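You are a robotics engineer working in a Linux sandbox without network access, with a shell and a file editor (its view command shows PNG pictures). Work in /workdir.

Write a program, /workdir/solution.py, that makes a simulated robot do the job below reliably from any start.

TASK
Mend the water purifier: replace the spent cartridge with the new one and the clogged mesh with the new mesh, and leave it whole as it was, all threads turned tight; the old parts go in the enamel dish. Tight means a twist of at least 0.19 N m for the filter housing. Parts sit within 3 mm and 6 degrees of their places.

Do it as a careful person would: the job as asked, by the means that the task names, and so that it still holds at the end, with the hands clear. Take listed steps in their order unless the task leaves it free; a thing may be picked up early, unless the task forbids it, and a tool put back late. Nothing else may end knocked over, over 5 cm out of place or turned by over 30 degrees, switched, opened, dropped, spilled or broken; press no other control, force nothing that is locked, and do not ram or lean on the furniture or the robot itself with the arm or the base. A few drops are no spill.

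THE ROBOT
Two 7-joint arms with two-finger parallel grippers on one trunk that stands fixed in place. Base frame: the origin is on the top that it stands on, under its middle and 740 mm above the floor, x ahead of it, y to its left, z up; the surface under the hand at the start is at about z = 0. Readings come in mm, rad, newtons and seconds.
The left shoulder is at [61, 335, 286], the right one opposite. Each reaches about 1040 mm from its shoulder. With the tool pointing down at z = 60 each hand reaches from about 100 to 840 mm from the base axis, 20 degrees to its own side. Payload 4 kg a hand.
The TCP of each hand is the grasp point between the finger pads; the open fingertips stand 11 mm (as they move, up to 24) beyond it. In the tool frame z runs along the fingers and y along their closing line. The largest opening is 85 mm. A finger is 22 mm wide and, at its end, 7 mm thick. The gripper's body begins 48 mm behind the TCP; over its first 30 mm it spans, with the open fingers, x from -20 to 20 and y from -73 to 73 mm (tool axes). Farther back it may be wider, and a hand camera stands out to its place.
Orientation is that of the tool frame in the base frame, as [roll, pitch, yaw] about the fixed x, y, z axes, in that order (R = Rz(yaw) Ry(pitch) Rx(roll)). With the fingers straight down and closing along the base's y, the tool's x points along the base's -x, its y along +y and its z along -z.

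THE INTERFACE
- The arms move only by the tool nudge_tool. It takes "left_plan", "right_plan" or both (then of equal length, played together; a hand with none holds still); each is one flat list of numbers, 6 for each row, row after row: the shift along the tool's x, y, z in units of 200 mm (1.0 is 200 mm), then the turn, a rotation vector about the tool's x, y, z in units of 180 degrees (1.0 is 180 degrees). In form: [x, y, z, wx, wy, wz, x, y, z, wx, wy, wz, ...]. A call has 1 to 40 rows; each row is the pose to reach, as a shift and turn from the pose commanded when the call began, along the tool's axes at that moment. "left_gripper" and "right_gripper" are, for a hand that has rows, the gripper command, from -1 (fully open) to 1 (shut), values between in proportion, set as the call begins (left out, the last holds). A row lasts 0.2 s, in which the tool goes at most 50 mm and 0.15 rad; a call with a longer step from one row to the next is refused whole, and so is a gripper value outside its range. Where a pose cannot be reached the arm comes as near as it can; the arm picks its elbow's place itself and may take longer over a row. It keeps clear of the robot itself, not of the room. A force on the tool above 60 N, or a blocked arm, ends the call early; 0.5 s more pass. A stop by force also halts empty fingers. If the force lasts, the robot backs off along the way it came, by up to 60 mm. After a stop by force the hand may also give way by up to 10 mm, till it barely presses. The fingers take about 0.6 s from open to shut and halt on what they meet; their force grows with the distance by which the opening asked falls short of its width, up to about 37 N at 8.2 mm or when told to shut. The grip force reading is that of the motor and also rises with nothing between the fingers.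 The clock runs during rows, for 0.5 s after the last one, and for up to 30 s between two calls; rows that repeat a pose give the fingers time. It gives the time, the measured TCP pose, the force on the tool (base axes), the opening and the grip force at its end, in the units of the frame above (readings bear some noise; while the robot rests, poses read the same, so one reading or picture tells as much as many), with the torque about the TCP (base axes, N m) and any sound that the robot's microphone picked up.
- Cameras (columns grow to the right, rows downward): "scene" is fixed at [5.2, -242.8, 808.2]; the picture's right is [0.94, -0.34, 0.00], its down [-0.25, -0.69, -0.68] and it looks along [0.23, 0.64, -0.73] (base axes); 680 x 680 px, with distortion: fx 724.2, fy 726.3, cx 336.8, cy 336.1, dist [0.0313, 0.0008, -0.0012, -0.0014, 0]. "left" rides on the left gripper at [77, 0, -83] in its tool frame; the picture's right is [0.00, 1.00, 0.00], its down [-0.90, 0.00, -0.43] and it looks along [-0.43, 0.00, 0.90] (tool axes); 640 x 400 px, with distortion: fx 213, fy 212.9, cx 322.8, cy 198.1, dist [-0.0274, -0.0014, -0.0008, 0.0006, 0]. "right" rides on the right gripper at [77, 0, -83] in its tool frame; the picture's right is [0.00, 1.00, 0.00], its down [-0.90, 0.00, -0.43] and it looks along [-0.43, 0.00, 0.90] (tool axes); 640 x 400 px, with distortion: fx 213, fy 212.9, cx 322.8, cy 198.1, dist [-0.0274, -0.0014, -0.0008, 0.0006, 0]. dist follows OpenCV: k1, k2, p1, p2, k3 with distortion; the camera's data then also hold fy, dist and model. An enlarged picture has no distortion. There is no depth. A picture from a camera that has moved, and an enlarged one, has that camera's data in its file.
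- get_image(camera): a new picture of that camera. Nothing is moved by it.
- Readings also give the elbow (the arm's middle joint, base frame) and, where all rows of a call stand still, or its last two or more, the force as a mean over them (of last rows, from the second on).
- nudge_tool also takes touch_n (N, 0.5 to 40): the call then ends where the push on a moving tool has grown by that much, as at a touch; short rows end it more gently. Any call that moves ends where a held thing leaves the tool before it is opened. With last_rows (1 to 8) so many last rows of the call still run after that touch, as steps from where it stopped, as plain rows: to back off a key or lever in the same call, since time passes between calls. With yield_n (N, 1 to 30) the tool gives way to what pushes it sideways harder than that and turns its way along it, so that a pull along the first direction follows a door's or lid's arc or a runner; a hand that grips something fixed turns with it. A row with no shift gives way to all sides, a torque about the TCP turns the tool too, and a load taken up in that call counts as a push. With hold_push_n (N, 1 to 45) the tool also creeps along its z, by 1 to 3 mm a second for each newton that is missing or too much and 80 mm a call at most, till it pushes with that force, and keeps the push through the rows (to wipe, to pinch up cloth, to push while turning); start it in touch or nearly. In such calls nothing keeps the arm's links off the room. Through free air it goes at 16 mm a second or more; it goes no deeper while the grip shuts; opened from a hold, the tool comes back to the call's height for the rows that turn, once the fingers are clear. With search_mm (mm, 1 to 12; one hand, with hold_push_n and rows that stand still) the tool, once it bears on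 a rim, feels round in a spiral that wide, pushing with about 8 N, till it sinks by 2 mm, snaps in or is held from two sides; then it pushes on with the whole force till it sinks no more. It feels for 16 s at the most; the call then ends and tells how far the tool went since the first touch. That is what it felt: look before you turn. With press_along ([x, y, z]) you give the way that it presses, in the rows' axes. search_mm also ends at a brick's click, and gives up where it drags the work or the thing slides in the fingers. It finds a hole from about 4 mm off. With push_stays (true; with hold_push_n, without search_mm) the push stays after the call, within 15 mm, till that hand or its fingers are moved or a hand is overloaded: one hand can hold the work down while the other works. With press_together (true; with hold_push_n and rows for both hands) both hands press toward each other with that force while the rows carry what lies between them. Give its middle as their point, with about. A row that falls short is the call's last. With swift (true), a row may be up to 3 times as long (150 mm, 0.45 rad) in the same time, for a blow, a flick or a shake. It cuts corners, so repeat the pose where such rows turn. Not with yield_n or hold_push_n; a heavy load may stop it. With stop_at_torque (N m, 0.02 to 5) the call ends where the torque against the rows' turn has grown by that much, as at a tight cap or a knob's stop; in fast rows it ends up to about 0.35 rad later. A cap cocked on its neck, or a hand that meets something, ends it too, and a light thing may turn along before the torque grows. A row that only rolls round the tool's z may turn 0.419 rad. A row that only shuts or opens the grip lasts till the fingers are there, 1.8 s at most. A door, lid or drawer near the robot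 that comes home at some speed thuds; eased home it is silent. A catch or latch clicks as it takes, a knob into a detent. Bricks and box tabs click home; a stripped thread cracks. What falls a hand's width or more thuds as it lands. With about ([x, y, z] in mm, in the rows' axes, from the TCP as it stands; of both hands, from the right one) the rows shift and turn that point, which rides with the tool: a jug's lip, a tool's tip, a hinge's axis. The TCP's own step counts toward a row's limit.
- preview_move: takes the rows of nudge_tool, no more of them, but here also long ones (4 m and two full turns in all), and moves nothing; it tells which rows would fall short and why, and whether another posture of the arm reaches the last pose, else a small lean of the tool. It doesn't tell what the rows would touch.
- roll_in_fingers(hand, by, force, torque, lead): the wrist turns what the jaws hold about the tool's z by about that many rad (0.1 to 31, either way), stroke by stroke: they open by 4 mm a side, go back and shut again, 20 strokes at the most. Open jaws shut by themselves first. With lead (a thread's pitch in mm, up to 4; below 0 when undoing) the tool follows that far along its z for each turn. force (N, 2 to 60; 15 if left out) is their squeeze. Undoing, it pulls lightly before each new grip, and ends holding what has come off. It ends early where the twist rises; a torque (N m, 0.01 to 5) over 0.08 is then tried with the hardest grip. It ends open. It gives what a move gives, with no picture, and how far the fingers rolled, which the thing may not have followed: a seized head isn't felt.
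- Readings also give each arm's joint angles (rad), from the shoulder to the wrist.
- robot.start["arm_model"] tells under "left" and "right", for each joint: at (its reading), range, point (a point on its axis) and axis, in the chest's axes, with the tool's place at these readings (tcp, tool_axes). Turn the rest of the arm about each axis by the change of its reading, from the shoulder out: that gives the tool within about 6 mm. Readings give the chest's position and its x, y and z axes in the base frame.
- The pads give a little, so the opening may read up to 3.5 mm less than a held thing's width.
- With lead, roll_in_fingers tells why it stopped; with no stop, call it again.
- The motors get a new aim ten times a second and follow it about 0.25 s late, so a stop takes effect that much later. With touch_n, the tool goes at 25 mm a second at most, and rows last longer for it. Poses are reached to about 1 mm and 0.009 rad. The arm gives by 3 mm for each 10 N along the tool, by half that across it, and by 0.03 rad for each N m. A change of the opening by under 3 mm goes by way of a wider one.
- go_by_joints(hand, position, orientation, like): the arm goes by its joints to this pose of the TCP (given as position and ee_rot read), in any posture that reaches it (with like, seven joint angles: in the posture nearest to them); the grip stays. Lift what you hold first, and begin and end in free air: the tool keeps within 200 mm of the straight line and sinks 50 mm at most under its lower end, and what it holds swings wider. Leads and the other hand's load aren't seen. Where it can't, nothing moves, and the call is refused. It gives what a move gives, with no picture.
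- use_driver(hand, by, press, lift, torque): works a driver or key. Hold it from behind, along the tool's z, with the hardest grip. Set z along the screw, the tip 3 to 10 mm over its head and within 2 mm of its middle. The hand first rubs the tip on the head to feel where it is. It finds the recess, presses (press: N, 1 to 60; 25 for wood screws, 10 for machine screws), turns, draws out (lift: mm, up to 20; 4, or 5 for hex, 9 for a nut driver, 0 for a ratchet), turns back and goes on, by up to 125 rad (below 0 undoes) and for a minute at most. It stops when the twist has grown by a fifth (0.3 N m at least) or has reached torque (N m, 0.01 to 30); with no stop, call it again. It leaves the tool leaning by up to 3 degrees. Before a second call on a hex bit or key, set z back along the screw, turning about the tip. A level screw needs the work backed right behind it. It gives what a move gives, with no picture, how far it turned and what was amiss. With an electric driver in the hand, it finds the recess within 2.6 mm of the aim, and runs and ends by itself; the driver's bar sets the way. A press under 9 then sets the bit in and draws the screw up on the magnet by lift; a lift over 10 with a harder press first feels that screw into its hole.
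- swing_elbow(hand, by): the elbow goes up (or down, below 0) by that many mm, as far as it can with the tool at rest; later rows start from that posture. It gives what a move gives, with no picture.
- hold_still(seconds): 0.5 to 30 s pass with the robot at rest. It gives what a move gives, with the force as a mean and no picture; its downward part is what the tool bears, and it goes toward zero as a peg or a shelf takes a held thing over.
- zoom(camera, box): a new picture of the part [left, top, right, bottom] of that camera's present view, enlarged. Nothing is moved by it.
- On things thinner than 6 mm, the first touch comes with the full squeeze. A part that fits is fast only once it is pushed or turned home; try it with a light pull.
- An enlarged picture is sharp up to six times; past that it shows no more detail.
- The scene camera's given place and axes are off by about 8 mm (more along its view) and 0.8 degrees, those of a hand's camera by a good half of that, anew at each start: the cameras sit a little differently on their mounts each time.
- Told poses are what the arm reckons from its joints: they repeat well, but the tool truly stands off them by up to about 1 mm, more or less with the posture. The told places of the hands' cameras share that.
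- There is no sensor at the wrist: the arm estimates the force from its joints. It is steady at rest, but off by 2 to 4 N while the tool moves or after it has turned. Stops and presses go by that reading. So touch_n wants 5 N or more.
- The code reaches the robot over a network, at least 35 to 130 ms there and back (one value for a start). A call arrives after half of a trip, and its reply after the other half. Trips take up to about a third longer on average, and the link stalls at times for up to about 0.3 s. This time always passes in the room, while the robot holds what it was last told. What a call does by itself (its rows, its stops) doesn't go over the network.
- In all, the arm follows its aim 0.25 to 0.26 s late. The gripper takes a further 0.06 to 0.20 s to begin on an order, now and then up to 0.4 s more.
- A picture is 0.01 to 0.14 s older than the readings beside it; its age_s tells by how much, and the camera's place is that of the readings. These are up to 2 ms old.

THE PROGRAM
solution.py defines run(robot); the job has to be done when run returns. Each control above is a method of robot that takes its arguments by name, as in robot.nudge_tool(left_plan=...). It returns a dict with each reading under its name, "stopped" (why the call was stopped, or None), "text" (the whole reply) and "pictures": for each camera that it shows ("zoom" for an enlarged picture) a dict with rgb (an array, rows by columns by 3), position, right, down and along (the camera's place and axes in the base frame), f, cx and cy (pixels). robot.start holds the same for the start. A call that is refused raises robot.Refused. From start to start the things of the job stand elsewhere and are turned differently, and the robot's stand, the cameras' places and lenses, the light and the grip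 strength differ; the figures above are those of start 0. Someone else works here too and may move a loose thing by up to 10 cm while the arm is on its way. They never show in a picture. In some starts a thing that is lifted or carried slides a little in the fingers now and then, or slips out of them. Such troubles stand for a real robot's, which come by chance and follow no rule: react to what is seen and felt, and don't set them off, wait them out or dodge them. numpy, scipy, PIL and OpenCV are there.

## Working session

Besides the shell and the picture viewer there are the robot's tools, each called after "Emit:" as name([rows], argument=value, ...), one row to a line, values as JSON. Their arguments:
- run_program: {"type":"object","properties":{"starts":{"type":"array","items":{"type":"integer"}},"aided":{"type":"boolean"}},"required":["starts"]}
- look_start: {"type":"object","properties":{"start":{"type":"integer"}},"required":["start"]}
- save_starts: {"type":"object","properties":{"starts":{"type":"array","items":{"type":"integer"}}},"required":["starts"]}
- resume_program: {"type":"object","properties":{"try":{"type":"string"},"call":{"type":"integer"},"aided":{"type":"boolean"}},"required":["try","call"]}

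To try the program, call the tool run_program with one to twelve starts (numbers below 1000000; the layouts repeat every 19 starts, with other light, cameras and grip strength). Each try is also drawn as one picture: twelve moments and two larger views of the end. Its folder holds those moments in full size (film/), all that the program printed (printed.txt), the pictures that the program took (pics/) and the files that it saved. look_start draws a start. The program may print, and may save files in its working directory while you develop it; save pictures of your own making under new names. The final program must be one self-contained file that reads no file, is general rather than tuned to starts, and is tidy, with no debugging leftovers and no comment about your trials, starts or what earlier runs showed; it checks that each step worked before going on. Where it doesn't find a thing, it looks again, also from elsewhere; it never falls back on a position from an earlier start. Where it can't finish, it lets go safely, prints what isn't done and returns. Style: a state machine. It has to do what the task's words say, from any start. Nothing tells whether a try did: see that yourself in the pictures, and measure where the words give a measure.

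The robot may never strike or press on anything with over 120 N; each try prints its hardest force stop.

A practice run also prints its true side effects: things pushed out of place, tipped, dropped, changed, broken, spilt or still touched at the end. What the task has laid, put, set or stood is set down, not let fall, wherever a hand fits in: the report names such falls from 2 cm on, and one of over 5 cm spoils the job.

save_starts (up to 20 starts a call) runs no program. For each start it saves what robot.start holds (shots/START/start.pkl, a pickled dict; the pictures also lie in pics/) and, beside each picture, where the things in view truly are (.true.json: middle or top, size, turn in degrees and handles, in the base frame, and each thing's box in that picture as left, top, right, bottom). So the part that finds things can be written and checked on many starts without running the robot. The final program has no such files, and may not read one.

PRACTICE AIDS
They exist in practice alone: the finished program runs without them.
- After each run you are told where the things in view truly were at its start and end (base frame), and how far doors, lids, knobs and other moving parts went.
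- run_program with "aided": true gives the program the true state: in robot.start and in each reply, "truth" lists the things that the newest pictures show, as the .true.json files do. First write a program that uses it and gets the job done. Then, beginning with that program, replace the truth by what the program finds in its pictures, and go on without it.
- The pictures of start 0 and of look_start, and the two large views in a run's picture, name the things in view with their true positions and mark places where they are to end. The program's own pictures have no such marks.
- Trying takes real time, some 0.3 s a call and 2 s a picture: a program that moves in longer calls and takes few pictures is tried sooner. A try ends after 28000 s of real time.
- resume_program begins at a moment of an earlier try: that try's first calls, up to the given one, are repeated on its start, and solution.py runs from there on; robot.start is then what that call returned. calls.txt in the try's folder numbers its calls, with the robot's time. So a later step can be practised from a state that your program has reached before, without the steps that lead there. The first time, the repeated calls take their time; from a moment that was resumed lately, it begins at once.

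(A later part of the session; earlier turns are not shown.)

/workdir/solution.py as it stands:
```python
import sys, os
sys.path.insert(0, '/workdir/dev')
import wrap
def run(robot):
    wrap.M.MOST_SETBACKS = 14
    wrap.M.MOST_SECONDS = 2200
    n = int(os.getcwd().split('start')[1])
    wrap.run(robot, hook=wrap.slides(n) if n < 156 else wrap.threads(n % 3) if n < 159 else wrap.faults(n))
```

Emit:
run_program(starts=[153,154,156,157,158,159,160,161,162,163,164,165], aided=true)

```text
start 153: the program ran to its end; ended at 777 s after 461 calls; force stops 0; side effects: none; picture: runs/028_start153/film.png
truly, at the start (base frame, mm): purifier foot middle [147.0, -101.0, 56.0], turned -81.0 degrees; cartridge middle [201.0, -339.0, 51.0], turned -126.0 degrees; mesh middle [326.0, -196.0, 40.0], turned -87.0 degrees; filter housing middle [143.0, -81.0, 92.0], turned -81.0 degrees; enamel dish top [262.0, 110.0, 4.0], turned -97.0 degrees; water purifier leaflet middle [524.0, -77.0, 133.0], turned -79.0 degrees; blue tray middle [295.0, -305.0, 6.0], turned -90.0 degrees; enamel dish middle [262.0, 110.0, 15.0], turned -97.0 degrees
truly, at the end (base frame, mm): purifier foot middle [148.0, -99.0, 56.0], turned -82.0 degrees; cartridge middle [144.0, -79.0, 81.0], turned -60.0 degrees; mesh middle [144.0, -79.0, 70.0], turned -31.0 degrees; filter housing middle [144.0, -79.0, 92.0], turned -118.0 degrees; spent cartridge middle [257.0, 72.0, 55.0], turned -103.0 degrees; clogged mesh middle [266.0, 151.0, 44.0], turned -103.0 degrees; enamel dish top [262.0, 110.0, 4.0], turned -97.0 degrees; water purifier leaflet middle [524.0, -77.0, 133.0], turned -79.0 degrees; blue tray middle [295.0, -305.0, 6.0], turned -90.0 degrees; enamel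 dish middle [262.0, 110.0, 15.0], turned -97.0 degrees

start 154: the program ran to its end; ended at 744 s after 459 calls; force stops 0; side effects: none; picture: runs/028_start154/film.png
truly, at the start (base frame, mm): purifier foot middle [218.0, 56.0, 56.0], turned -70.0 degrees; cartridge middle [266.0, -173.0, 55.0], turned -95.0 degrees; mesh middle [278.0, -286.0, 40.0], turned 17.0 degrees; filter housing middle [210.0, 75.0, 92.0], turned -70.0 degrees; enamel dish top [269.0, 290.0, 4.0], turned -105.0 degrees; water purifier leaflet middle [527.0, 82.0, 133.0], turned -93.0 degrees; enamel dish middle [269.0, 290.0, 15.0], turned -105.0 degrees; blue tray middle [295.0, -155.0, 6.0], turned -90.0 degrees
truly, at the end (base frame, mm): purifier foot middle [217.0, 59.0, 56.0], turned -70.0 degrees; cartridge middle [209.0, 77.0, 81.0], turned -61.0 degrees; mesh middle [209.0, 77.0, 70.0], turned 74.0 degrees; filter housing middle [209.0, 77.0, 92.0], turned -116.0 degrees; spent cartridge middle [280.0, 327.0, 55.0], turned 156.0 degrees; clogged mesh middle [259.0, 253.0, 44.0], turned -86.0 degrees; enamel dish top [269.0, 290.0, 4.0], turned -105.0 degrees; blue tray middle [295.0, -155.0, 6.0], turned -90.0 degrees; water purifier leaflet middle [527.0, 82.0, 133.0], turned -93.0 degrees

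start 156: the program ran to its end; ended at 814 s after 490 calls; force stops 0; side effects: none; picture: runs/028_start156/film.png
truly, at the start (base frame, mm): purifier foot middle [206.0, 38.0, 56.0], turned -86.0 degrees; cartridge middle [368.0, 83.0, 51.0], turned -53.0 degrees; mesh middle [286.0, -190.0, 44.0], turned 97.0 degrees; filter housing middle [203.0, 58.0, 92.0], turned -86.0 degrees; enamel dish top [272.0, 255.0, 4.0], turned -76.0 degrees; water purifier leaflet middle [539.0, 42.0, 133.0], turned -83.0 degrees; blue tray middle [260.0, -179.0, 6.0], turned -70.0 degrees; enamel dish middle [272.0, 255.0, 15.0], turned -76.0 degrees
truly, at the end (base frame, mm): purifier foot middle [206.0, 42.0, 56.0], turned -87.0 degrees; cartridge middle [203.0, 61.0, 81.0], turned -33.0 degrees; filter housing middle [203.0, 61.0, 92.0], turned -14.0 degrees; spent cartridge middle [282.0, 217.0, 55.0], turned -74.0 degrees; clogged mesh middle [263.0, 293.0, 44.0], turned -120.0 degrees; enamel dish top [272.0, 255.0, 4.0], turned -76.0 degrees; blue tray middle [260.0, -179.0, 6.0], turned -70.0 degrees; water purifier leaflet middle [539.0, 42.0, 133.0], turned -83.0 degrees

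start 157: the program ran to its end; ended at 882 s after 527 calls; force stops 0; side effects: none; picture: runs/028_start157/film.png
truly, at the start (base frame, mm): purifier foot middle [157.0, 110.0, 56.0], turned -94.0 degrees; cartridge middle [132.0, -164.0, 51.0], turned 8.0 degrees; mesh middle [283.0, 38.0, 40.0], turned 26.0 degrees; filter housing middle [157.0, 130.0, 92.0], turned -94.0 degrees; enamel dish top [209.0, 345.0, 4.0], turned -88.0 degrees; water purifier leaflet middle [504.0, 113.0, 133.0], turned -93.0 degrees; blue tray middle [221.0, -129.0, 6.0], turned -76.0 degrees; enamel dish middle [209.0, 345.0, 15.0], turned -88.0 degrees
truly, at the end (base frame, mm): purifier foot middle [155.0, 111.0, 56.0], turned -95.0 degrees; mesh middle [155.0, 131.0, 70.0], turned 57.0 degrees; filter housing middle [155.0, 131.0, 92.0], turned 168.0 degrees; spent cartridge middle [208.0, 386.0, 55.0], turned -95.0 degrees; clogged mesh middle [212.0, 305.0, 44.0], turned -60.0 degrees; enamel dish top [209.0, 345.0, 4.0], turned -88.0 degrees; blue tray middle [221.0, -129.0, 6.0], turned -76.0 degrees; water purifier leaflet middle [504.0, 113.0, 133.0], turned -93.0 degrees

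start 158: the program ran to its end; ended at 925 s after 545 calls; force stops 0; side effects: none; picture: runs/028_start158/film.png
truly, at the start (base frame, mm): purifier foot middle [189.0, 61.0, 56.0], turned -93.0 degrees; cartridge middle [136.0, -166.0, 51.0], turned 172.0 degrees; mesh middle [140.0, -89.0, 40.0], turned -155.0 degrees; filter housing middle [189.0, 81.0, 92.0], turned -93.0 degrees; enamel dish top [302.0, 271.0, 4.0], turned -76.0 degrees; water purifier leaflet middle [531.0, 43.0, 133.0], turned -88.0 degrees; blue tray middle [320.0, -156.0, 6.0], turned -97.0 degrees; enamel dish middle [302.0, 271.0, 15.0], turned -76.0 degrees
truly, at the end (base frame, mm): purifier foot middle [181.0, 63.0, 56.0], turned -114.0 degrees; filter housing middle [188.0, 82.0, 92.0], turned -160.0 degrees; spent cartridge middle [293.0, 310.0, 55.0], turned 143.0 degrees; clogged mesh middle [312.0, 233.0, 44.0], turned -127.0 degrees; enamel dish top [302.0, 271.0, 4.0], turned -76.0 degrees; blue tray middle [320.0, -156.0, 6.0], turned -97.0 degrees; water purifier leaflet middle [531.0, 43.0, 133.0], turned -88.0 degrees

start 159: the program ran to its end; ended at 1193 s after 680 calls; force stops 0; side effects: none; picture: runs/028_start159/film.png
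truly, at the start (base frame, mm): purifier foot middle [138.0, 141.0, 56.0], turned -98.0 degrees; cartridge middle [308.0, 79.0, 51.0], turned 160.0 degrees; mesh middle [286.0, 179.0, 40.0], turned -32.0 degrees; filter housing middle [139.0, 161.0, 92.0], turned -98.0 degrees; enamel dish top [271.0, 379.0, 4.0], turned -90.0 degrees; water purifier leaflet middle [543.0, 150.0, 133.0], turned -90.0 degrees; blue tray middle [255.0, -70.0, 6.0], turned -82.0 degrees; enamel dish middle [271.0, 379.0, 15.0], turned -90.0 degrees
truly, at the end (base frame, mm): purifier foot middle [138.0, 142.0, 56.0], turned -98.0 degrees; cartridge middle [139.0, 162.0, 81.0], turned -178.0 degrees; mesh middle [139.0, 163.0, 70.0], turned -21.0 degrees; filter housing middle [139.0, 162.0, 92.0], turned 143.0 degrees; spent cartridge middle [270.0, 418.0, 55.0], turned 93.0 degrees; clogged mesh middle [270.0, 339.0, 44.0], turned 37.0 degrees; enamel dish top [271.0, 379.0, 4.0], turned -90.0 degrees; blue tray middle [255.0, -70.0, 6.0], turned -82.0 degrees

start 160: the program ran to its end; ended at 1238 s after 725 calls; force stops 0; side effects: none; picture: runs/028_start160/film.png
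truly, at the start (base frame, mm): purifier foot middle [222.0, 56.0, 56.0], turned -80.0 degrees; cartridge middle [276.0, -168.0, 55.0], turned 52.0 degrees; mesh middle [148.0, -117.0, 40.0], turned -74.0 degrees; filter housing middle [217.0, 76.0, 92.0], turned -80.0 degrees; enamel dish top [286.0, 292.0, 4.0], turned -88.0 degrees; water purifier leaflet middle [515.0, 64.0, 133.0], turned -95.0 degrees; blue tray middle [307.0, -152.0, 6.0], turned -89.0 degrees; enamel dish middle [286.0, 292.0, 15.0], turned -88.0 degrees
truly, at the end (base frame, mm): purifier foot middle [220.0, 60.0, 56.0], turned -80.0 degrees; cartridge middle [215.0, 79.0, 81.0], turned -140.0 degrees; filter housing middle [215.0, 79.0, 92.0], turned -52.0 degrees; spent cartridge middle [283.0, 332.0, 55.0], turned 64.0 degrees; clogged mesh middle [287.0, 252.0, 44.0], turned -89.0 degrees; enamel dish top [286.0, 292.0, 4.0], turned -88.0 degrees; blue tray middle [307.0, -152.0, 6.0], turned -89.0 degrees; water purifier leaflet middle [515.0, 64.0, 133.0], turned -95.0 degrees

start 161: the program ran to its end; ended at 930 s after 588 calls; force stops 0; side effects: none; picture: runs/028_start161/film.png
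truly, at the start (base frame, mm): purifier foot middle [189.0, 105.0, 56.0], turned -150.0 degrees; cartridge middle [261.0, -32.0, 51.0], turned 90.0 degrees; mesh middle [112.0, -169.0, 44.0], turned -171.0 degrees; filter housing middle [205.0, 116.0, 92.0], turned -150.0 degrees; enamel dish top [415.0, 215.0, 4.0], turned -154.0 degrees; water purifier leaflet middle [431.0, -95.0, 133.0], turned -137.0 degrees; enamel dish middle [415.0, 215.0, 15.0], turned -154.0 degrees
truly, at the end (base frame, mm): purifier foot middle [187.0, 107.0, 56.0], turned -155.0 degrees; cartridge middle [205.0, 117.0, 81.0], turned 73.0 degrees; filter housing middle [205.0, 117.0, 92.0], turned 158.0 degrees; spent cartridge middle [452.0, 236.0, 23.0], turned -147.0 degrees; clogged mesh middle [378.0, 198.0, 44.0], turned -162.0 degrees; enamel dish top [415.0, 215.0, 4.0], turned -154.0 degrees; water purifier leaflet middle [431.0, -95.0, 133.0], turned -137.0 degrees; blue tray middle [84.0, -131.0, 6.0], turned -121.0 degrees

start 162: the program ran to its end; ended at 1014 s after 598 calls; force stops 0; side effects: none; picture: runs/028_start162/film.png
truly, at the start (base frame, mm): purifier foot middle [202.0, 118.0, 56.0], turned -89.0 degrees; cartridge middle [153.0, -276.0, 51.0], turned 119.0 degrees; mesh middle [227.0, -92.0, 44.0], turned 115.0 degrees; filter housing middle [201.0, 138.0, 92.0], turned -89.0 degrees; enamel dish top [281.0, 336.0, 4.0], turned -93.0 degrees; water purifier leaflet middle [503.0, 81.0, 133.0], turned -95.0 degrees; blue tray middle [235.0, -100.0, 6.0], turned -87.0 degrees; enamel dish middle [281.0, 336.0, 15.0], turned -93.0 degrees
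truly, at the end (base frame, mm): purifier foot middle [201.0, 118.0, 56.0], turned -91.0 degrees; mesh middle [200.0, 138.0, 70.0], turned 136.0 degrees; filter housing middle [200.0, 138.0, 92.0], turned 79.0 degrees; spent cartridge middle [281.0, 364.0, 23.0], turned 124.0 degrees; clogged mesh middle [277.0, 300.0, 44.0], turned -180.0 degrees; enamel dish top [279.0, 338.0, 4.0], turned -93.0 degrees; blue tray middle [235.0, -100.0, 6.0], turned -87.0 degrees; water purifier leaflet middle [508.0, 81.0, 133.0], turned -94.0 degrees

start 163: the program ran to its end; ended at 987 s after 601 calls; force stops 0; side effects: none; picture: runs/028_start163/film.png
truly, at the start (base frame, mm): purifier foot middle [307.0, 116.0, 56.0], turned -118.0 degrees; cartridge middle [232.0, -70.0, 55.0], turned -71.0 degrees; mesh middle [142.0, -52.0, 44.0], turned 137.0 degrees; filter housing middle [315.0, 135.0, 92.0], turned -118.0 degrees; enamel dish top [452.0, 299.0, 4.0], turned -131.0 degrees; water purifier leaflet middle [450.0, -72.0, 133.0], turned -137.0 degrees; blue tray middle [179.0, -53.0, 6.0], turned -138.0 degrees; enamel dish middle [452.0, 299.0, 15.0], turned -131.0 degrees
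truly, at the end (base frame, mm): purifier foot middle [307.0, 117.0, 56.0], turned -119.0 degrees; cartridge middle [315.0, 135.0, 81.0], turned -61.0 degrees; mesh middle [316.0, 135.0, 70.0], turned 175.0 degrees; filter housing middle [315.0, 135.0, 92.0], turned -166.0 degrees; clogged mesh middle [427.0, 268.0, 44.0], turned 107.0 degrees; enamel dish top [452.0, 299.0, 4.0], turned -131.0 degrees; water purifier leaflet middle [450.0, -72.0, 133.0], turned -137.0 degrees; blue tray middle [179.0, -53.0, 6.0], turned -138.0 degrees

start 164: the program ran to its end; ended at 920 s after 569 calls; force stops 0; side effects: none; picture: runs/028_start164/film.png
truly, at the start (base frame, mm): purifier foot middle [244.0, 47.0, 56.0], turned -151.0 degrees; cartridge middle [60.0, -129.0, 55.0], turned -128.0 degrees; mesh middle [20.0, -231.0, 40.0], turned 26.0 degrees; filter housing middle [261.0, 58.0, 92.0], turned -151.0 degrees; enamel dish top [390.0, 229.0, 4.0], turned -140.0 degrees; water purifier leaflet middle [422.0, -115.0, 133.0], turned -139.0 degrees; enamel dish middle [390.0, 229.0, 15.0], turned -140.0 degrees; blue tray middle [99.0, -106.0, 6.0], turned -135.0 degrees
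truly, at the end (base frame, mm): purifier foot middle [245.0, 49.0, 56.0], turned -151.0 degrees; filter housing middle [262.0, 60.0, 92.0], turned 125.0 degrees; spent cartridge middle [423.0, 258.0, 23.0], turned 46.0 degrees; clogged mesh middle [366.0, 207.0, 44.0], turned -174.0 degrees; enamel dish top [397.0, 235.0, 4.0], turned -138.0 degrees; water purifier leaflet middle [422.0, -115.0, 133.0], turned -139.0 degrees; blue tray middle [99.0, -106.0, 6.0], turned -135.0 degrees

start 165: the program ran to its end; ended at 1016 s after 620 calls; force stops 0; side effects: none; picture: runs/028_start165/film.png
truly, at the start (base frame, mm): purifier foot middle [266.0, 154.0, 56.0], turned -127.0 degrees; cartridge middle [229.0, -62.0, 55.0], turned -118.0 degrees; mesh middle [74.0, -174.0, 40.0], turned -153.0 degrees; filter housing middle [276.0, 171.0, 92.0], turned -127.0 degrees; enamel dish top [482.0, 272.0, 4.0], turned -145.0 degrees; water purifier leaflet middle [479.0, -66.0, 133.0], turned -141.0 degrees; blue tray middle [180.0, -50.0, 6.0], turned -139.0 degrees; enamel dish middle [482.0, 272.0, 15.0], turned -145.0 degrees
truly, at the end (base frame, mm): purifier foot middle [268.0, 155.0, 56.0], turned -129.0 degrees; cartridge middle [280.0, 171.0, 81.0], turned 64.0 degrees; filter housing middle [280.0, 172.0, 92.0], turned -171.0 degrees; spent cartridge middle [530.0, 275.0, 55.0], turned -38.0 degrees; clogged mesh middle [449.0, 248.0, 44.0], turned 91.0 degrees; enamel dish top [482.0, 272.0, 4.0], turned -145.0 degrees; water purifier leaflet middle [479.0, -66.0, 133.0], turned -141.0 degrees; blue tray middle [180.0, -50.0, 6.0], turned -139.0 degrees
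```

```bash
cd /workdir; cp dev/main.py solution.py; for r in runs/028_*; do echo $r; grep "!!\|END\|CRASH" $r/log.txt | grep -v "SKIP\|SLIDE\|FAULTS" | cut -c1-120 | tr '\n' ';' | sed 's/  */ /g'; echo; grep -v '^ *$' $r/printed.txt | tail -2 | tr '\n' ' '; echo; done; grep "spent cartridge" runs/028_start163/log.txt | tail -3 | cut -c1-200
```

```text
runs/028_start153
 777 END [];
The housing took a twist of 0.76 N m. The purifier is mended. 
runs/028_start154
 744 END [];
The housing took a twist of 0.56 N m. The purifier is mended. 
runs/028_start156
 157 !! THREAD longer; 235 !! SETBACK the thread still holds; 264 !! SETBACK the thread still holds; 814 END [];
The housing took a twist of 0.75 N m. The purifier is mended. 
runs/028_start157
 460 !! SETBACK things have been moved; 642 !! THREAD short; 882 END [];
The housing took a twist of 0.58 N m. The purifier is mended. 
runs/028_start158
 303 !! SETBACK the part has slipped out on the way down; 477 !! SETBACK stopped in row 7 (right hand): the held thing left the tool; the commanded pose is now the measured one; 693 !! THREAD short; 771 !! SETBACK the thread still holds; 924 END [];
The housing took a twist of 0.44 N m. The purifier is mended. 
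runs/028_start159
 401 !! SHIFT enamel dish [-24.4,96.1,0.0]; 404 !! SETBACK the arm fell short; 600 !! DROP retainer on at [326.6,13.6,189.5]; 602 !! SETBACK the held thing left the tool; 637 !! SETBACK the retainer needs another grip than it seemed; 762 !! SHIFT filter housing [18.0,13.1,0.0]; 766 !! SETBACK things have been moved; 812 !! DROP filter housing on at [222.5,-5.4,258.2]; 814 !! SETBACK the held thing left the tool; 1193 END [];
The housing took a twist of 0.60 N m. The purifier is mended. 
runs/028_start160
 254 !! DROP filter housing off at [217.1,77.3,279.8]; 256 !! SETBACK the held thing left the tool; 433 !! SHIFT enamel dish [-30.8,-34.0,0.0]; 447 !! SETBACK things have been moved; 549 !! DROP new cartridge at [235.2,-30.7,280.3]; 550 !! SETBACK the held thing left the tool; 671 !! SETBACK stopped in row 15 (right hand): the held thing left the tool; the commanded pose is now the measured on; 732 !! SETBACK stopped (right hand): the held thing left the tool; the commanded pose is now the measured one; 880 !! SHIFT new mesh [-9.5,12.6,0.0]; 886 !! SETBACK things have been moved; 1238 END [];
The housing took a twist of 0.77 N m. The purifier is mended. 
runs/028_start161
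 349 !! SHIFT purifier [-73.1,27.4,0.0]; 354 !! SETBACK things have been moved; 410 !! DROP spent cartridge at [317.8,138.2,240.3]; 411 !! SETBACK the held thing left the tool; 519 !! SHIFT purifier [32.1,-41.6,0.0]; 528 !! SETBACK things have been moved; 638 !! DROP retainer on at [359.8,69.3,189.8]; 639 !! SETBACK the held thing left the tool; 930 END [];
The housing took a twist of 0.61 N m. The purifier is mended. 
runs/028_start162
 126 !! SHIFT purifier [5.9,-14.2,0.0]; 130 !! SETBACK things have been moved; 289 !! DROP filter housing off at [293.6,118.7,299.1]; 290 !! SETBACK the held thing left the tool; 423 !! DROP spent cartridge at [222.3,204.4,240.3]; 424 !! SETBACK the held thing left the tool; 468 !! SETBACK something is in the way down; 656 !! SHIFT retainer [1.8,33.0,0.0]; 657 !! SETBACK the arm fell short; 661 !! SETBACK the arm fell short; 696 !! SETBACK things have been moved; 1014 END [];
The housing took a twist of 0.55 N m. The purifier is mended. 
runs/028_start163
 386 !! DROP spent cartridge at [157.4,-90.3,255.6]; 388 !! SETBACK the held thing left the tool; 467 !! SHIFT new cartridge [-15.0,16.2,0.0]; 472 !! SETBACK things have been moved; 587 !! SHIFT retainer [21.2,19.7,0.0]; 596 !! SETBACK things have been moved; 646 !! DROP retainer on at [376.0,126.8,189.9]; 647 !! SETBACK the held thing left the tool; 987 END [];
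The housing took a twist of 0.74 N m. The purifier is mended. 
runs/028_start164
 236 !! DROP filter housing off at [193.5,138.2,299.2]; 238 !! SETBACK the held thing left the tool; 362 !! DROP spent cartridge at [304.0,71.6,240.0]; 364 !! SETBACK the held thing left the tool; 501 !! SHIFT new mesh [-17.3,-3.8,0.0]; 506 !! SETBACK things have been moved; 619 !! SHIFT filter housing [7.4,-13.1,0.0]; 920 END [];
The housing took a twist of 0.66 N m. The purifier is mended. 
runs/028_start165
 377 !! DROP spent cartridge at [306.8,109.7,240.4]; 378 !! SETBACK the held thing left the tool; 431 !! SHIFT enamel dish [15.8,-19.5,0.0]; 473 !! DROP new cartridge at [252.1,44.7,239.9]; 475 !! SETBACK the held thing left the tool; 618 !! SHIFT purifier [5.3,21.6,0.0]; 624 !! SETBACK the arm fell short; 644 !! SETBACK things have been moved; 1016 END [];
The housing took a twist of 0.48 N m. The purifier is mended. 
  765 s223 refresh v130 q0.77 d[-0.7,-0.8,0.0] spent cartridge [478.2,328.9,2.8] ax[0.000,0.000,1.000] err[0.2,-0.1,-1.7] tilt0
  974 s233 refresh v133 q0.76 d[0.1,-0.2,0.0] spent cartridge [478.3,328.7,2.8] ax[0.000,0.000,1.000] err[0.3,-0.3,-1.7] tilt0
  983 s239 refresh v135 q0.65 d[0.6,1.1,0.0] spent cartridge [478.8,329.8,2.8] ax[0.000,0.000,1.000] err[0.8,0.8,-1.7] tilt0
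```

```bash
cd /workdir; awk '/THREAD short/{p=1} p' runs/028_start158/log.txt | grep -v "refresh [^ ]* q[0-9.]* d[^ ]* \(leaf\|blue\|enam\|spent\|clog\)" | grep -v "plan:3}\|plan:1}\|gripper:1.0" | cut -c1-175 | head -110
```

```text
  693 !! THREAD short
  704   #426 nudge {plan:30} [187.4,82.5,137.5] h-0.681 l0.005 F[-5.3,0.2,9.0] Tz0.1 w60.4 g27 q3 0.98 
  706   #427 nudge {plan:1,gripper:-0.81} [187.3,82.4,137.5] h-0.681 l0.005 F[-0.7,1.1,3.7] Tz0.01 w77.5 g0 q3 0.98 
  712   #428 nudge {plan:28} [189.9,81.6,137.1] h-3.070 l0.002 F[-1.9,-0.2,-1.6] Tz0.05 w77.5 g0 q3 -0.08 
  722   #432 nudge {plan:30} [187.4,82.3,135.3] h-0.684 l0.005 F[-4.3,-1.9,10.2] Tz-0.14 w60.0 g26 q3 0.98 
  724   #433 nudge {plan:1,gripper:-1.0} [187.4,82.2,135.3] h-0.684 l0.004 F[-0.1,0.9,3.5] Tz-0.15 w85.2 g0 q3 0.98 
  726   #434 nudge {plan:5} [191.3,81.6,206.2] h-0.682 l-0.005 F[-2.3,-0.3,2.1] Tz-0.16 w85.2 g0 q3 1.05 
  726 == INSPECT filter housing (after call 434, real 1242s cpu 117s 310MB)
  726 s243 refresh v120 q0.65 d[-0.7,1.1,-0.0] purifier [188.8,83.0,0.0] yaw-92.1 err[1.5,1.9,0.0] tilt0 yaw-93 | filter housing err[0.8,1.0,-5.0] tilt0
  726 s247 measure v121 q0.45 d[0.1,0.1,0.4] filter housing [188.8,83.1,30.4] ax[0.000,0.000,1.000] err[0.8,1.1,-4.6] tilt0
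  726 s248 measure v121 q0.79 d[0.6,0.8,5.7] filter housing [189.6,82.4,35.7] ax[-0.000,-0.001,1.000] err[1.6,0.3,0.7] tilt0
  726 == UNSCREW filter housing (after call 436, real 1245s cpu 118s 310MB)
  728   #437 nudge {plan:1,gripper:-0.81} [191.2,81.6,206.1] h-0.682 l-0.005 F[-1.4,-0.4,1.7] Tz-0.16 w77.2 g0 q3 1.05 
  729   #439 nudge {plan:2} [189.0,83.3,209.6] h-0.683 l0.002 F[-1.3,0.3,0.1] Tz0.01 w77.2 g0 q3 1.06 
  732   #440 go_by {} [189.8,81.9,210.0] h-0.684 l-0.000 F[-1.0,0.7,0.8] Tz-0.12 w77.2 g0 q3 0.00 
  732 s249 refresh v122 q0.82 d[0.3,0.2,0.0] purifier [189.1,83.2,0.0] yaw-92.3 err[1.7,2.1,0.0] tilt0 yaw-93 | filter housing err[1.9,0.5,0.7] tilt0
  732 s253 measure_purifier v123 q0.76 d[-0.3,-0.0,0.0] purifier [188.8,83.2,0.0] yaw-92.4 err[1.5,2.1,0.0] tilt0 yaw-93 | filter housing err[1.6,0.5,0.7] tilt0
  736   #444 nudge {plan:7,touch_n:7} [189.4,83.4,191.5] h-0.684 l-0.000 F[-1.4,0.4,3.1] Tz0.04 w77.2 g0 q3 0.00 
  736 s254 refresh v124 q0.77 d[1.3,-0.9,0.0] purifier [190.1,82.3,0.0] yaw-93.3 err[2.5,1.2,0.0] tilt0 yaw-93 | filter housing err[2.1,0.3,2.2] tilt0
  740   #446 nudge {plan:14,touch_n:7} [189.0,82.9,139.1] h-0.684 l-0.002 F[0.1,-0.0,-0.3] Tz0.06 w77.2 g0 q3 0.00 
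  753   #452 nudge {plan:30} [187.9,81.5,139.8] h-3.068 l-0.003 F[-6.3,-5.4,1.5] Tz0.16 w60.0 g27 q3 -1.03 
  754   #453 nudge {plan:1,gripper:-0.81} [187.8,81.5,139.8] h-3.068 l-0.002 F[-0.2,-0.9,-4.9] Tz0.16 w77.2 g0 q3 -1.03 
  760   #454 nudge {plan:28} [190.4,82.3,139.5] h-0.686 l0.006 F[-1.1,-0.4,-1.6] Tz-0.09 w77.2 g0 q3 0.03 
  766   #458 nudge {plan:5} [189.1,81.3,139.8] h-0.379 l-0.005 F[-0.9,-3.2,7.1] Tz-0.07 w60.4 g27 q3 -0.05 
  768   #460 nudge {plan:6} [188.6,81.4,153.3] h-0.379 l-0.000 F[0.1,1.1,-12.6] Tz0.06 w60.4 g26 q3 -0.05 
  768 s258 unscrew v125 q0.87 d[-0.3,2.1,12.6] purifier [189.8,84.4,12.6] yaw-93.1 err[3.2,1.3,-0.4] tilt1 yaw-93
  771   #462 nudge {plan:11,touch_n:7} [189.4,81.5,140.0] h-0.379 l0.002 F[0.4,-2.7,-6.4] Tz-0.01 w60.4 g27 q3 -0.05 {'stopped': "stopped in row 10 (right hand): touch"}
  771 !! SETBACK the thread still holds
  771 == RECOVER filter housing (after call 462, real 1302s cpu 119s 310MB)
  773   #463 hold_ {seconds:1} [189.3,81.6,139.9] h-0.379 l-0.000 F[0.0,-3.1,-6.7] Tz-0.01 w60.4 g26 q3 -0.05 
  774   #464 nudge {plan:1,gripper:-0.7} [189.2,81.6,140.0] h-0.379 l-0.003 F[-0.1,-2.1,0.8] Tz-0.09 w72.5 g0 q3 -0.05 
  776   #465 nudge {plan:5} [189.2,81.6,208.1] h-0.379 l-0.000 F[-0.5,-1.4,0.4] Tz-0.16 w72.5 g0 q3 -0.05 
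  776 == TIGHTEN filter housing (after call 465, real 1308s cpu 119s 310MB)
  777   #466 nudge {plan:1,gripper:-0.81} [189.1,81.6,208.0] h-0.379 l-0.000 F[-0.5,-1.3,0.0] Tz-0.11 w77.5 g0 q3 -0.05 
  781   #468 nudge {plan:15} [190.2,81.9,210.2] h1.416 l-0.003 F[-0.5,-1.9,0.6] Tz-0.23 w77.5 g0 q3 -0.47 
  783   #469 go_by {} [189.7,81.9,211.1] h1.422 l-0.001 F[0.3,-2.5,0.9] Tz-0.13 w77.5 g0 q3 -0.04 
  786   #470 nudge {plan:15} [190.2,82.6,212.1] h-3.070 l-0.002 F[-0.8,-2.8,-2.4] Tz0.09 w77.5 g0 q3 -0.46 
  788   #471 go_by {} [190.4,81.9,212.9] h-3.072 l-0.003 F[-0.8,-3.5,-3.1] Tz0.1 w77.5 g0 q3 -0.05 
  788 s259 refresh v126 q0.84 d[-1.5,-0.1,0.0] purifier [188.6,82.2,0.0] yaw-92.9 err[2.1,0.1,0.0] tilt0 yaw-93 | filter housing err[0.6,0.2,2.0] tilt0
  788 s263 measure_purifier v127 q0.70 d[0.1,0.6,0.0] purifier [188.7,82.8,0.0] yaw-92.8 err[2.2,0.7,0.0] tilt0 yaw-93 | filter housing err[0.7,0.8,2.0] tilt0
  792   #475 nudge {plan:7,touch_n:7} [189.3,82.6,192.6] h-3.068 l-0.002 F[-2.4,1.9,1.6] Tz-0.04 w77.5 g0 q3 -0.06 
  792 s264 refresh v128 q0.86 d[0.1,-0.3,0.0] purifier [188.8,82.4,0.0] yaw-92.8 err[2.4,0.3,0.0] tilt0 yaw-93 | filter housing err[0.8,0.4,1.5] tilt0
  796   #477 nudge {plan:14,touch_n:7} [188.0,82.0,139.9] h-3.068 l-0.002 F[1.2,0.0,-0.2] Tz0.11 w77.5 g0 q3 -0.07 
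  809   #483 nudge {plan:30,stop_at_torque:0.6} [187.5,82.3,136.3] h-0.686 l0.004 F[-1.7,-2.7,11.2] Tz-0.14 w59.5 g26 q3 1.00 
  810   #484 nudge {plan:1,gripper:-0.81} [187.4,82.3,136.3] h-0.686 l0.004 F[-0.5,0.6,1.9] Tz-0.15 w77.2 g0 q3 1.00 
  816   #485 nudge {plan:28} [188.9,82.5,136.4] h-3.067 l0.004 F[-0.4,-0.7,0.0] Tz-0.01 w77.2 g0 q3 -0.05 
  828   #490 nudge {plan:30,stop_at_torque:0.6} [187.6,82.6,135.2] h-0.686 l-0.002 F[-1.8,-0.8,10.7] Tz-0.11 w60.4 g26 q3 1.00 
  829   #491 nudge {plan:1,gripper:-0.81} [187.6,82.5,135.1] h-0.688 l-0.002 F[1.7,1.6,3.9] Tz-0.08 w77.5 g0 q3 1.00 
  836   #492 nudge {plan:28} [189.1,82.5,135.0] h-3.068 l0.005 F[-0.6,-0.3,-1.2] Tz0.13 w77.5 g0 q3 -0.07 
  846   #496 nudge {plan:30,stop_at_torque:0.6} [187.3,82.7,132.9] h-0.682 l-0.000 F[-2.6,-1.9,9.3] Tz-0.26 w60.0 g27 q3 1.00 
  848   #497 nudge {plan:1,gripper:-0.81} [187.2,82.6,132.9] h-0.682 l-0.000 F[-1.6,1.5,2.2] Tz-0.24 w77.5 g0 q3 1.00 
  854   #498 nudge {plan:28} [188.7,82.9,132.9] h-3.072 l0.002 F[-1.1,-0.3,0.9] Tz-0.02 w77.5 g0 q3 -0.07 
  864   #502 nudge {plan:30,stop_at_torque:0.6} [188.9,82.7,129.2] h-0.674 l0.007 F[0.8,0.5,6.5] Tz0.31 w60.0 g27 q3 0.99 
  865   #503 nudge {plan:1,gripper:-0.81} [188.9,82.4,128.1] h-0.683 l0.007 F[1.3,1.1,5.4] Tz-0.12 w77.5 g0 q3 0.99 
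  872   #504 nudge {plan:28} [188.6,82.5,131.0] h-3.067 l-0.005 F[-0.1,-2.1,-0.6] Tz0.05 w77.5 g0 q3 -0.06 
  877   #509 nudge {plan:12,stop_at_torque:0.6} [189.2,82.0,129.9] h3.098 l-0.002 F[-0.8,0.2,0.1] Tz-0.19 w60.0 g27 q3 -0.04 {'stopped': 'stopped in row 3 (right hand): the to
  879   #510 nudge {plan:1,gripper:-0.81} [189.2,82.0,129.8] h3.107 l-0.004 F[1.0,1.7,0.8] Tz0.11 w77.2 g0 q3 -0.04 
  887   #517 nudge {plan:5} [189.1,82.1,130.9] h3.081 l0.005 F[0.7,-1.0,6.1] Tz0.41 w60.0 g26 q3 -0.04 
  889   #518 nudge {plan:1,gripper:-0.81} [189.1,82.1,130.9] h3.081 l0.005 F[-0.7,1.0,-1.1] Tz-0.03 w77.2 g0 q3 -0.04 
  889   #519 nudge {plan:1,gripper:-0.81} [189.1,82.1,130.9] h3.081 l0.005 F[-1.2,0.4,-2.1] Tz0.0 w77.2 g0 q3 -0.04 
  890   #520 nudge {plan:2} [188.8,82.6,131.0] h-3.068 l0.007 F[1.1,0.3,-1.0] Tz0.02 w77.2 g0 q3 -0.09 
  896   #524 nudge {plan:5} [189.4,82.2,130.2] h3.084 l-0.003 F[1.4,-1.7,6.3] Tz0.5 w60.0 g26 q3 -0.06 
  897   #525 nudge {plan:1,gripper:-0.81} [189.4,82.2,130.1] h3.084 l-0.003 F[0.6,0.0,-0.1] Tz0.1 w77.2 g0 q3 -0.06 
  898   #526 nudge {plan:1,gripper:-0.81} [189.4,82.2,130.2] h3.084 l-0.003 F[0.0,0.3,-0.3] Tz0.08 w77.2 g0 q3 -0.06 
  899   #527 nudge {plan:2} [189.0,82.2,130.0] h-3.066 l-0.003 F[-0.1,0.2,0.4] Tz0.08 w77.2 g0 q3 -0.10 
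  907   #533 nudge {plan:5} [189.6,81.8,130.7] h3.075 l0.000 F[0.5,-3.3,5.8] Tz0.47 w60.0 g26 q3 -0.07 
  908   #534 nudge {plan:1,gripper:-0.81} [189.7,81.7,130.6] h3.075 l0.000 F[0.4,0.4,-1.1] Tz0.04 w77.2 g0 q3 -0.07 
  909   #535 nudge {plan:1,gripper:-1.0} [189.7,81.7,130.6] h3.075 l0.000 F[0.5,0.9,-0.2] Tz0.05 w85.2 g0 q3 -0.07 
  911   #536 nudge {plan:5} [187.9,82.8,201.8] h3.060 l-0.005 F[0.4,0.2,-0.5] Tz0.04 w85.2 g0 q3 -0.10 
  911 == INSPECT filter housing (after call 536, real 1460s cpu 120s 310MB)
  911 s268 refresh v129 q0.67 d[-0.2,-0.3,0.0] purifier [188.7,82.1,0.0] yaw-93.3 err[9.0,-1.0,0.0] tilt0 yaw-114 | filter housing err[0.7,0.1,0.8] tilt0
  911 s271 measure v130 q0.82 d[0.3,0.3,-0.4] filter housing [189.0,82.4,30.3] ax[0.000,0.000,1.000] err[1.0,0.4,0.3] tilt0
  915   #540 nudge {plan:14} [243.5,179.7,231.7] h1.368 l0.000 F[0.0,1.9,1.7] Tz0.0 w85.2 g0 q3 0.32 
  918   #541 nudge {plan:14} [304.0,271.4,258.9] h-0.316 l-0.007 F[0.6,0.9,2.9] Tz-0.09 w85.2 g0 q3 0.62 
  921   #542 go_by {} [303.4,271.7,260.8] h-0.318 l0.000 F[1.4,0.7,1.8] Tz-0.06 w85.2 g0 q3 0.03 
  921 s272 refresh v131 q0.67 d[0.7,1.1,0.0] purifier [189.4,83.2,0.0] yaw-93.2 err[9.8,0.1,0.0] tilt0 yaw-114 | filter housing err[1.8,1.5,0.3] tilt0
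  924   #545 nudge {plan:12} [282.5,-120.4,347.3] h0.766 l-0.007 F[-0.2,2.0,2.2] Tz-0.07 w85.2 g0 q3 -0.11 
  924 END []
```

```bash
cd /workdir; cp dev/main.py solution.py; rm -rf dev/src_029; cp -r dev/src dev/src_029; awk 'length>120{print FILENAME": "FNR": "length}' solution.py; python -m pyflakes solution.py 2>&1 | head; grep -n "open(\|truth\|imwrite\|pickle\|import " solution.py; diff dev/src_024/e_job.py dev/src/e_job.py
```

```text
python3.13: No module named pyflakes
11:from collections import namedtuple
12:from contextlib import suppress
13:from enum import Enum, auto
14:from functools import cached_property
15:from itertools import islice
17:import cv2
18:import numpy as np
19:from scipy.spatial import ConvexHull
20:from scipy.spatial.transform import Rotation
6a7,12
> # The housing is turned this far past its thread's end; until it is seen to come off, some thread may be left.
> OVERRUN, UNSURE_THREAD = 0.4, 1.1
> 
> # How a part may have slipped in the fingers, as (swing about their closing line, slide downward).
> SLIPS = grid(np.linspace(-0.7, 0.7, 5), np.linspace(-SLIDE / 2, SLIDE, 4))
> 
93a100,101
>         sound = table.mounted == table.wanted[:len(table.mounted)]
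>         due = table.wanted[len(table.mounted):][:1] if sound else []
94a103
>             self.due = self.due and self.part in table.worn + due
98,99d106
<         sound = table.mounted == table.wanted[:len(table.mounted)]
<         due = table.wanted[len(table.mounted):][:1] if sound else []
109c116
<         return State.UNSCREW if self.part is table.housing and self.part in table.mounted else State.FETCH
---
>         return State.UNSCREW if self.part is table.housing and table.engaged else State.FETCH
160,161c167
<         goal = min(-0.4, table.engaged - 1.5)
<         while table.engaged > goal + 0.01:
---
>         while table.engaged > 0.01 - OVERRUN:
163c169,170
<             self.turn_housing(min(sweep, table.engaged - goal))
---
>             self.turn_housing(min(sweep, table.engaged + OVERRUN))
>         table.engaged = UNSURE_THREAD
240a248
>         self.lift()
303,304c311,313
<             self.part, self.due = housing, True
<             return State.UNSCREW
---
>             self.part, self.due, self.tight = housing, True, False
>             table.engaged = max((housing.seat - housing.place[2]) / PITCH - 0.5, 0) * FULL_TURN
>             return State.UNSCREW if table.engaged else State.FETCH
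425c434
<         """Looks how the part sits in the fingers now."""
---
>         """Looks how the part sits in the fingers now; unless that is as before, it may have slipped far."""
430,432c439,444
<         body = Body([part], arm.place, arm.axes @ turned(0.0, self.hold.lean))
<         if fit(body, [view], self.table.screens(), (8, 1.2, 14, 0.015, 0.2, 0)) > ENOUGH_EDGES:
<             self.hold = Hold(part, self.hold.width, arm.place, arm.axes)
---
>         hold, quality, _ = self.fit_hold(view, self.hold)
>         if quality < SURE_EDGES or np.linalg.norm(hold.offset - self.hold.offset) > 4:
>             best = max((self.fit_hold(view, self.hold, *slip) for slip in SLIPS), key=lambda result: result[2])
>             hold, quality, _ = self.fit_hold(view, best[0])
>         if quality > CLEAR_EDGES:
>             self.hold = hold
433a446,456
>         if self.hold is not hold and self.due and part in self.table.wanted:
>             self.due = False
>             raise Setback(f"it is not clear how the {part.name} sits in the fingers")
> 
>     def fit_hold(self, view, hold, swing=0.0, slide=0.0):
>         """The hold that best fits the view near the given one after such a slip, and the agreement there."""
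>         arm, part, screens = self.arm, self.part, self.table.screens([self.part])
>         hold.follow(arm.place - slide * UP, arm.axes @ turned(0.0, swing))
>         body = Body([part], arm.place, arm.axes @ turned(0.0, hold.lean + swing))
>         fit(body, [view], screens, (8, 1.2, 14, 0.015, 0.2, 0))
>         return (Hold(part, hold.width, arm.place, arm.axes), *agreement([part], [view], screens))
```

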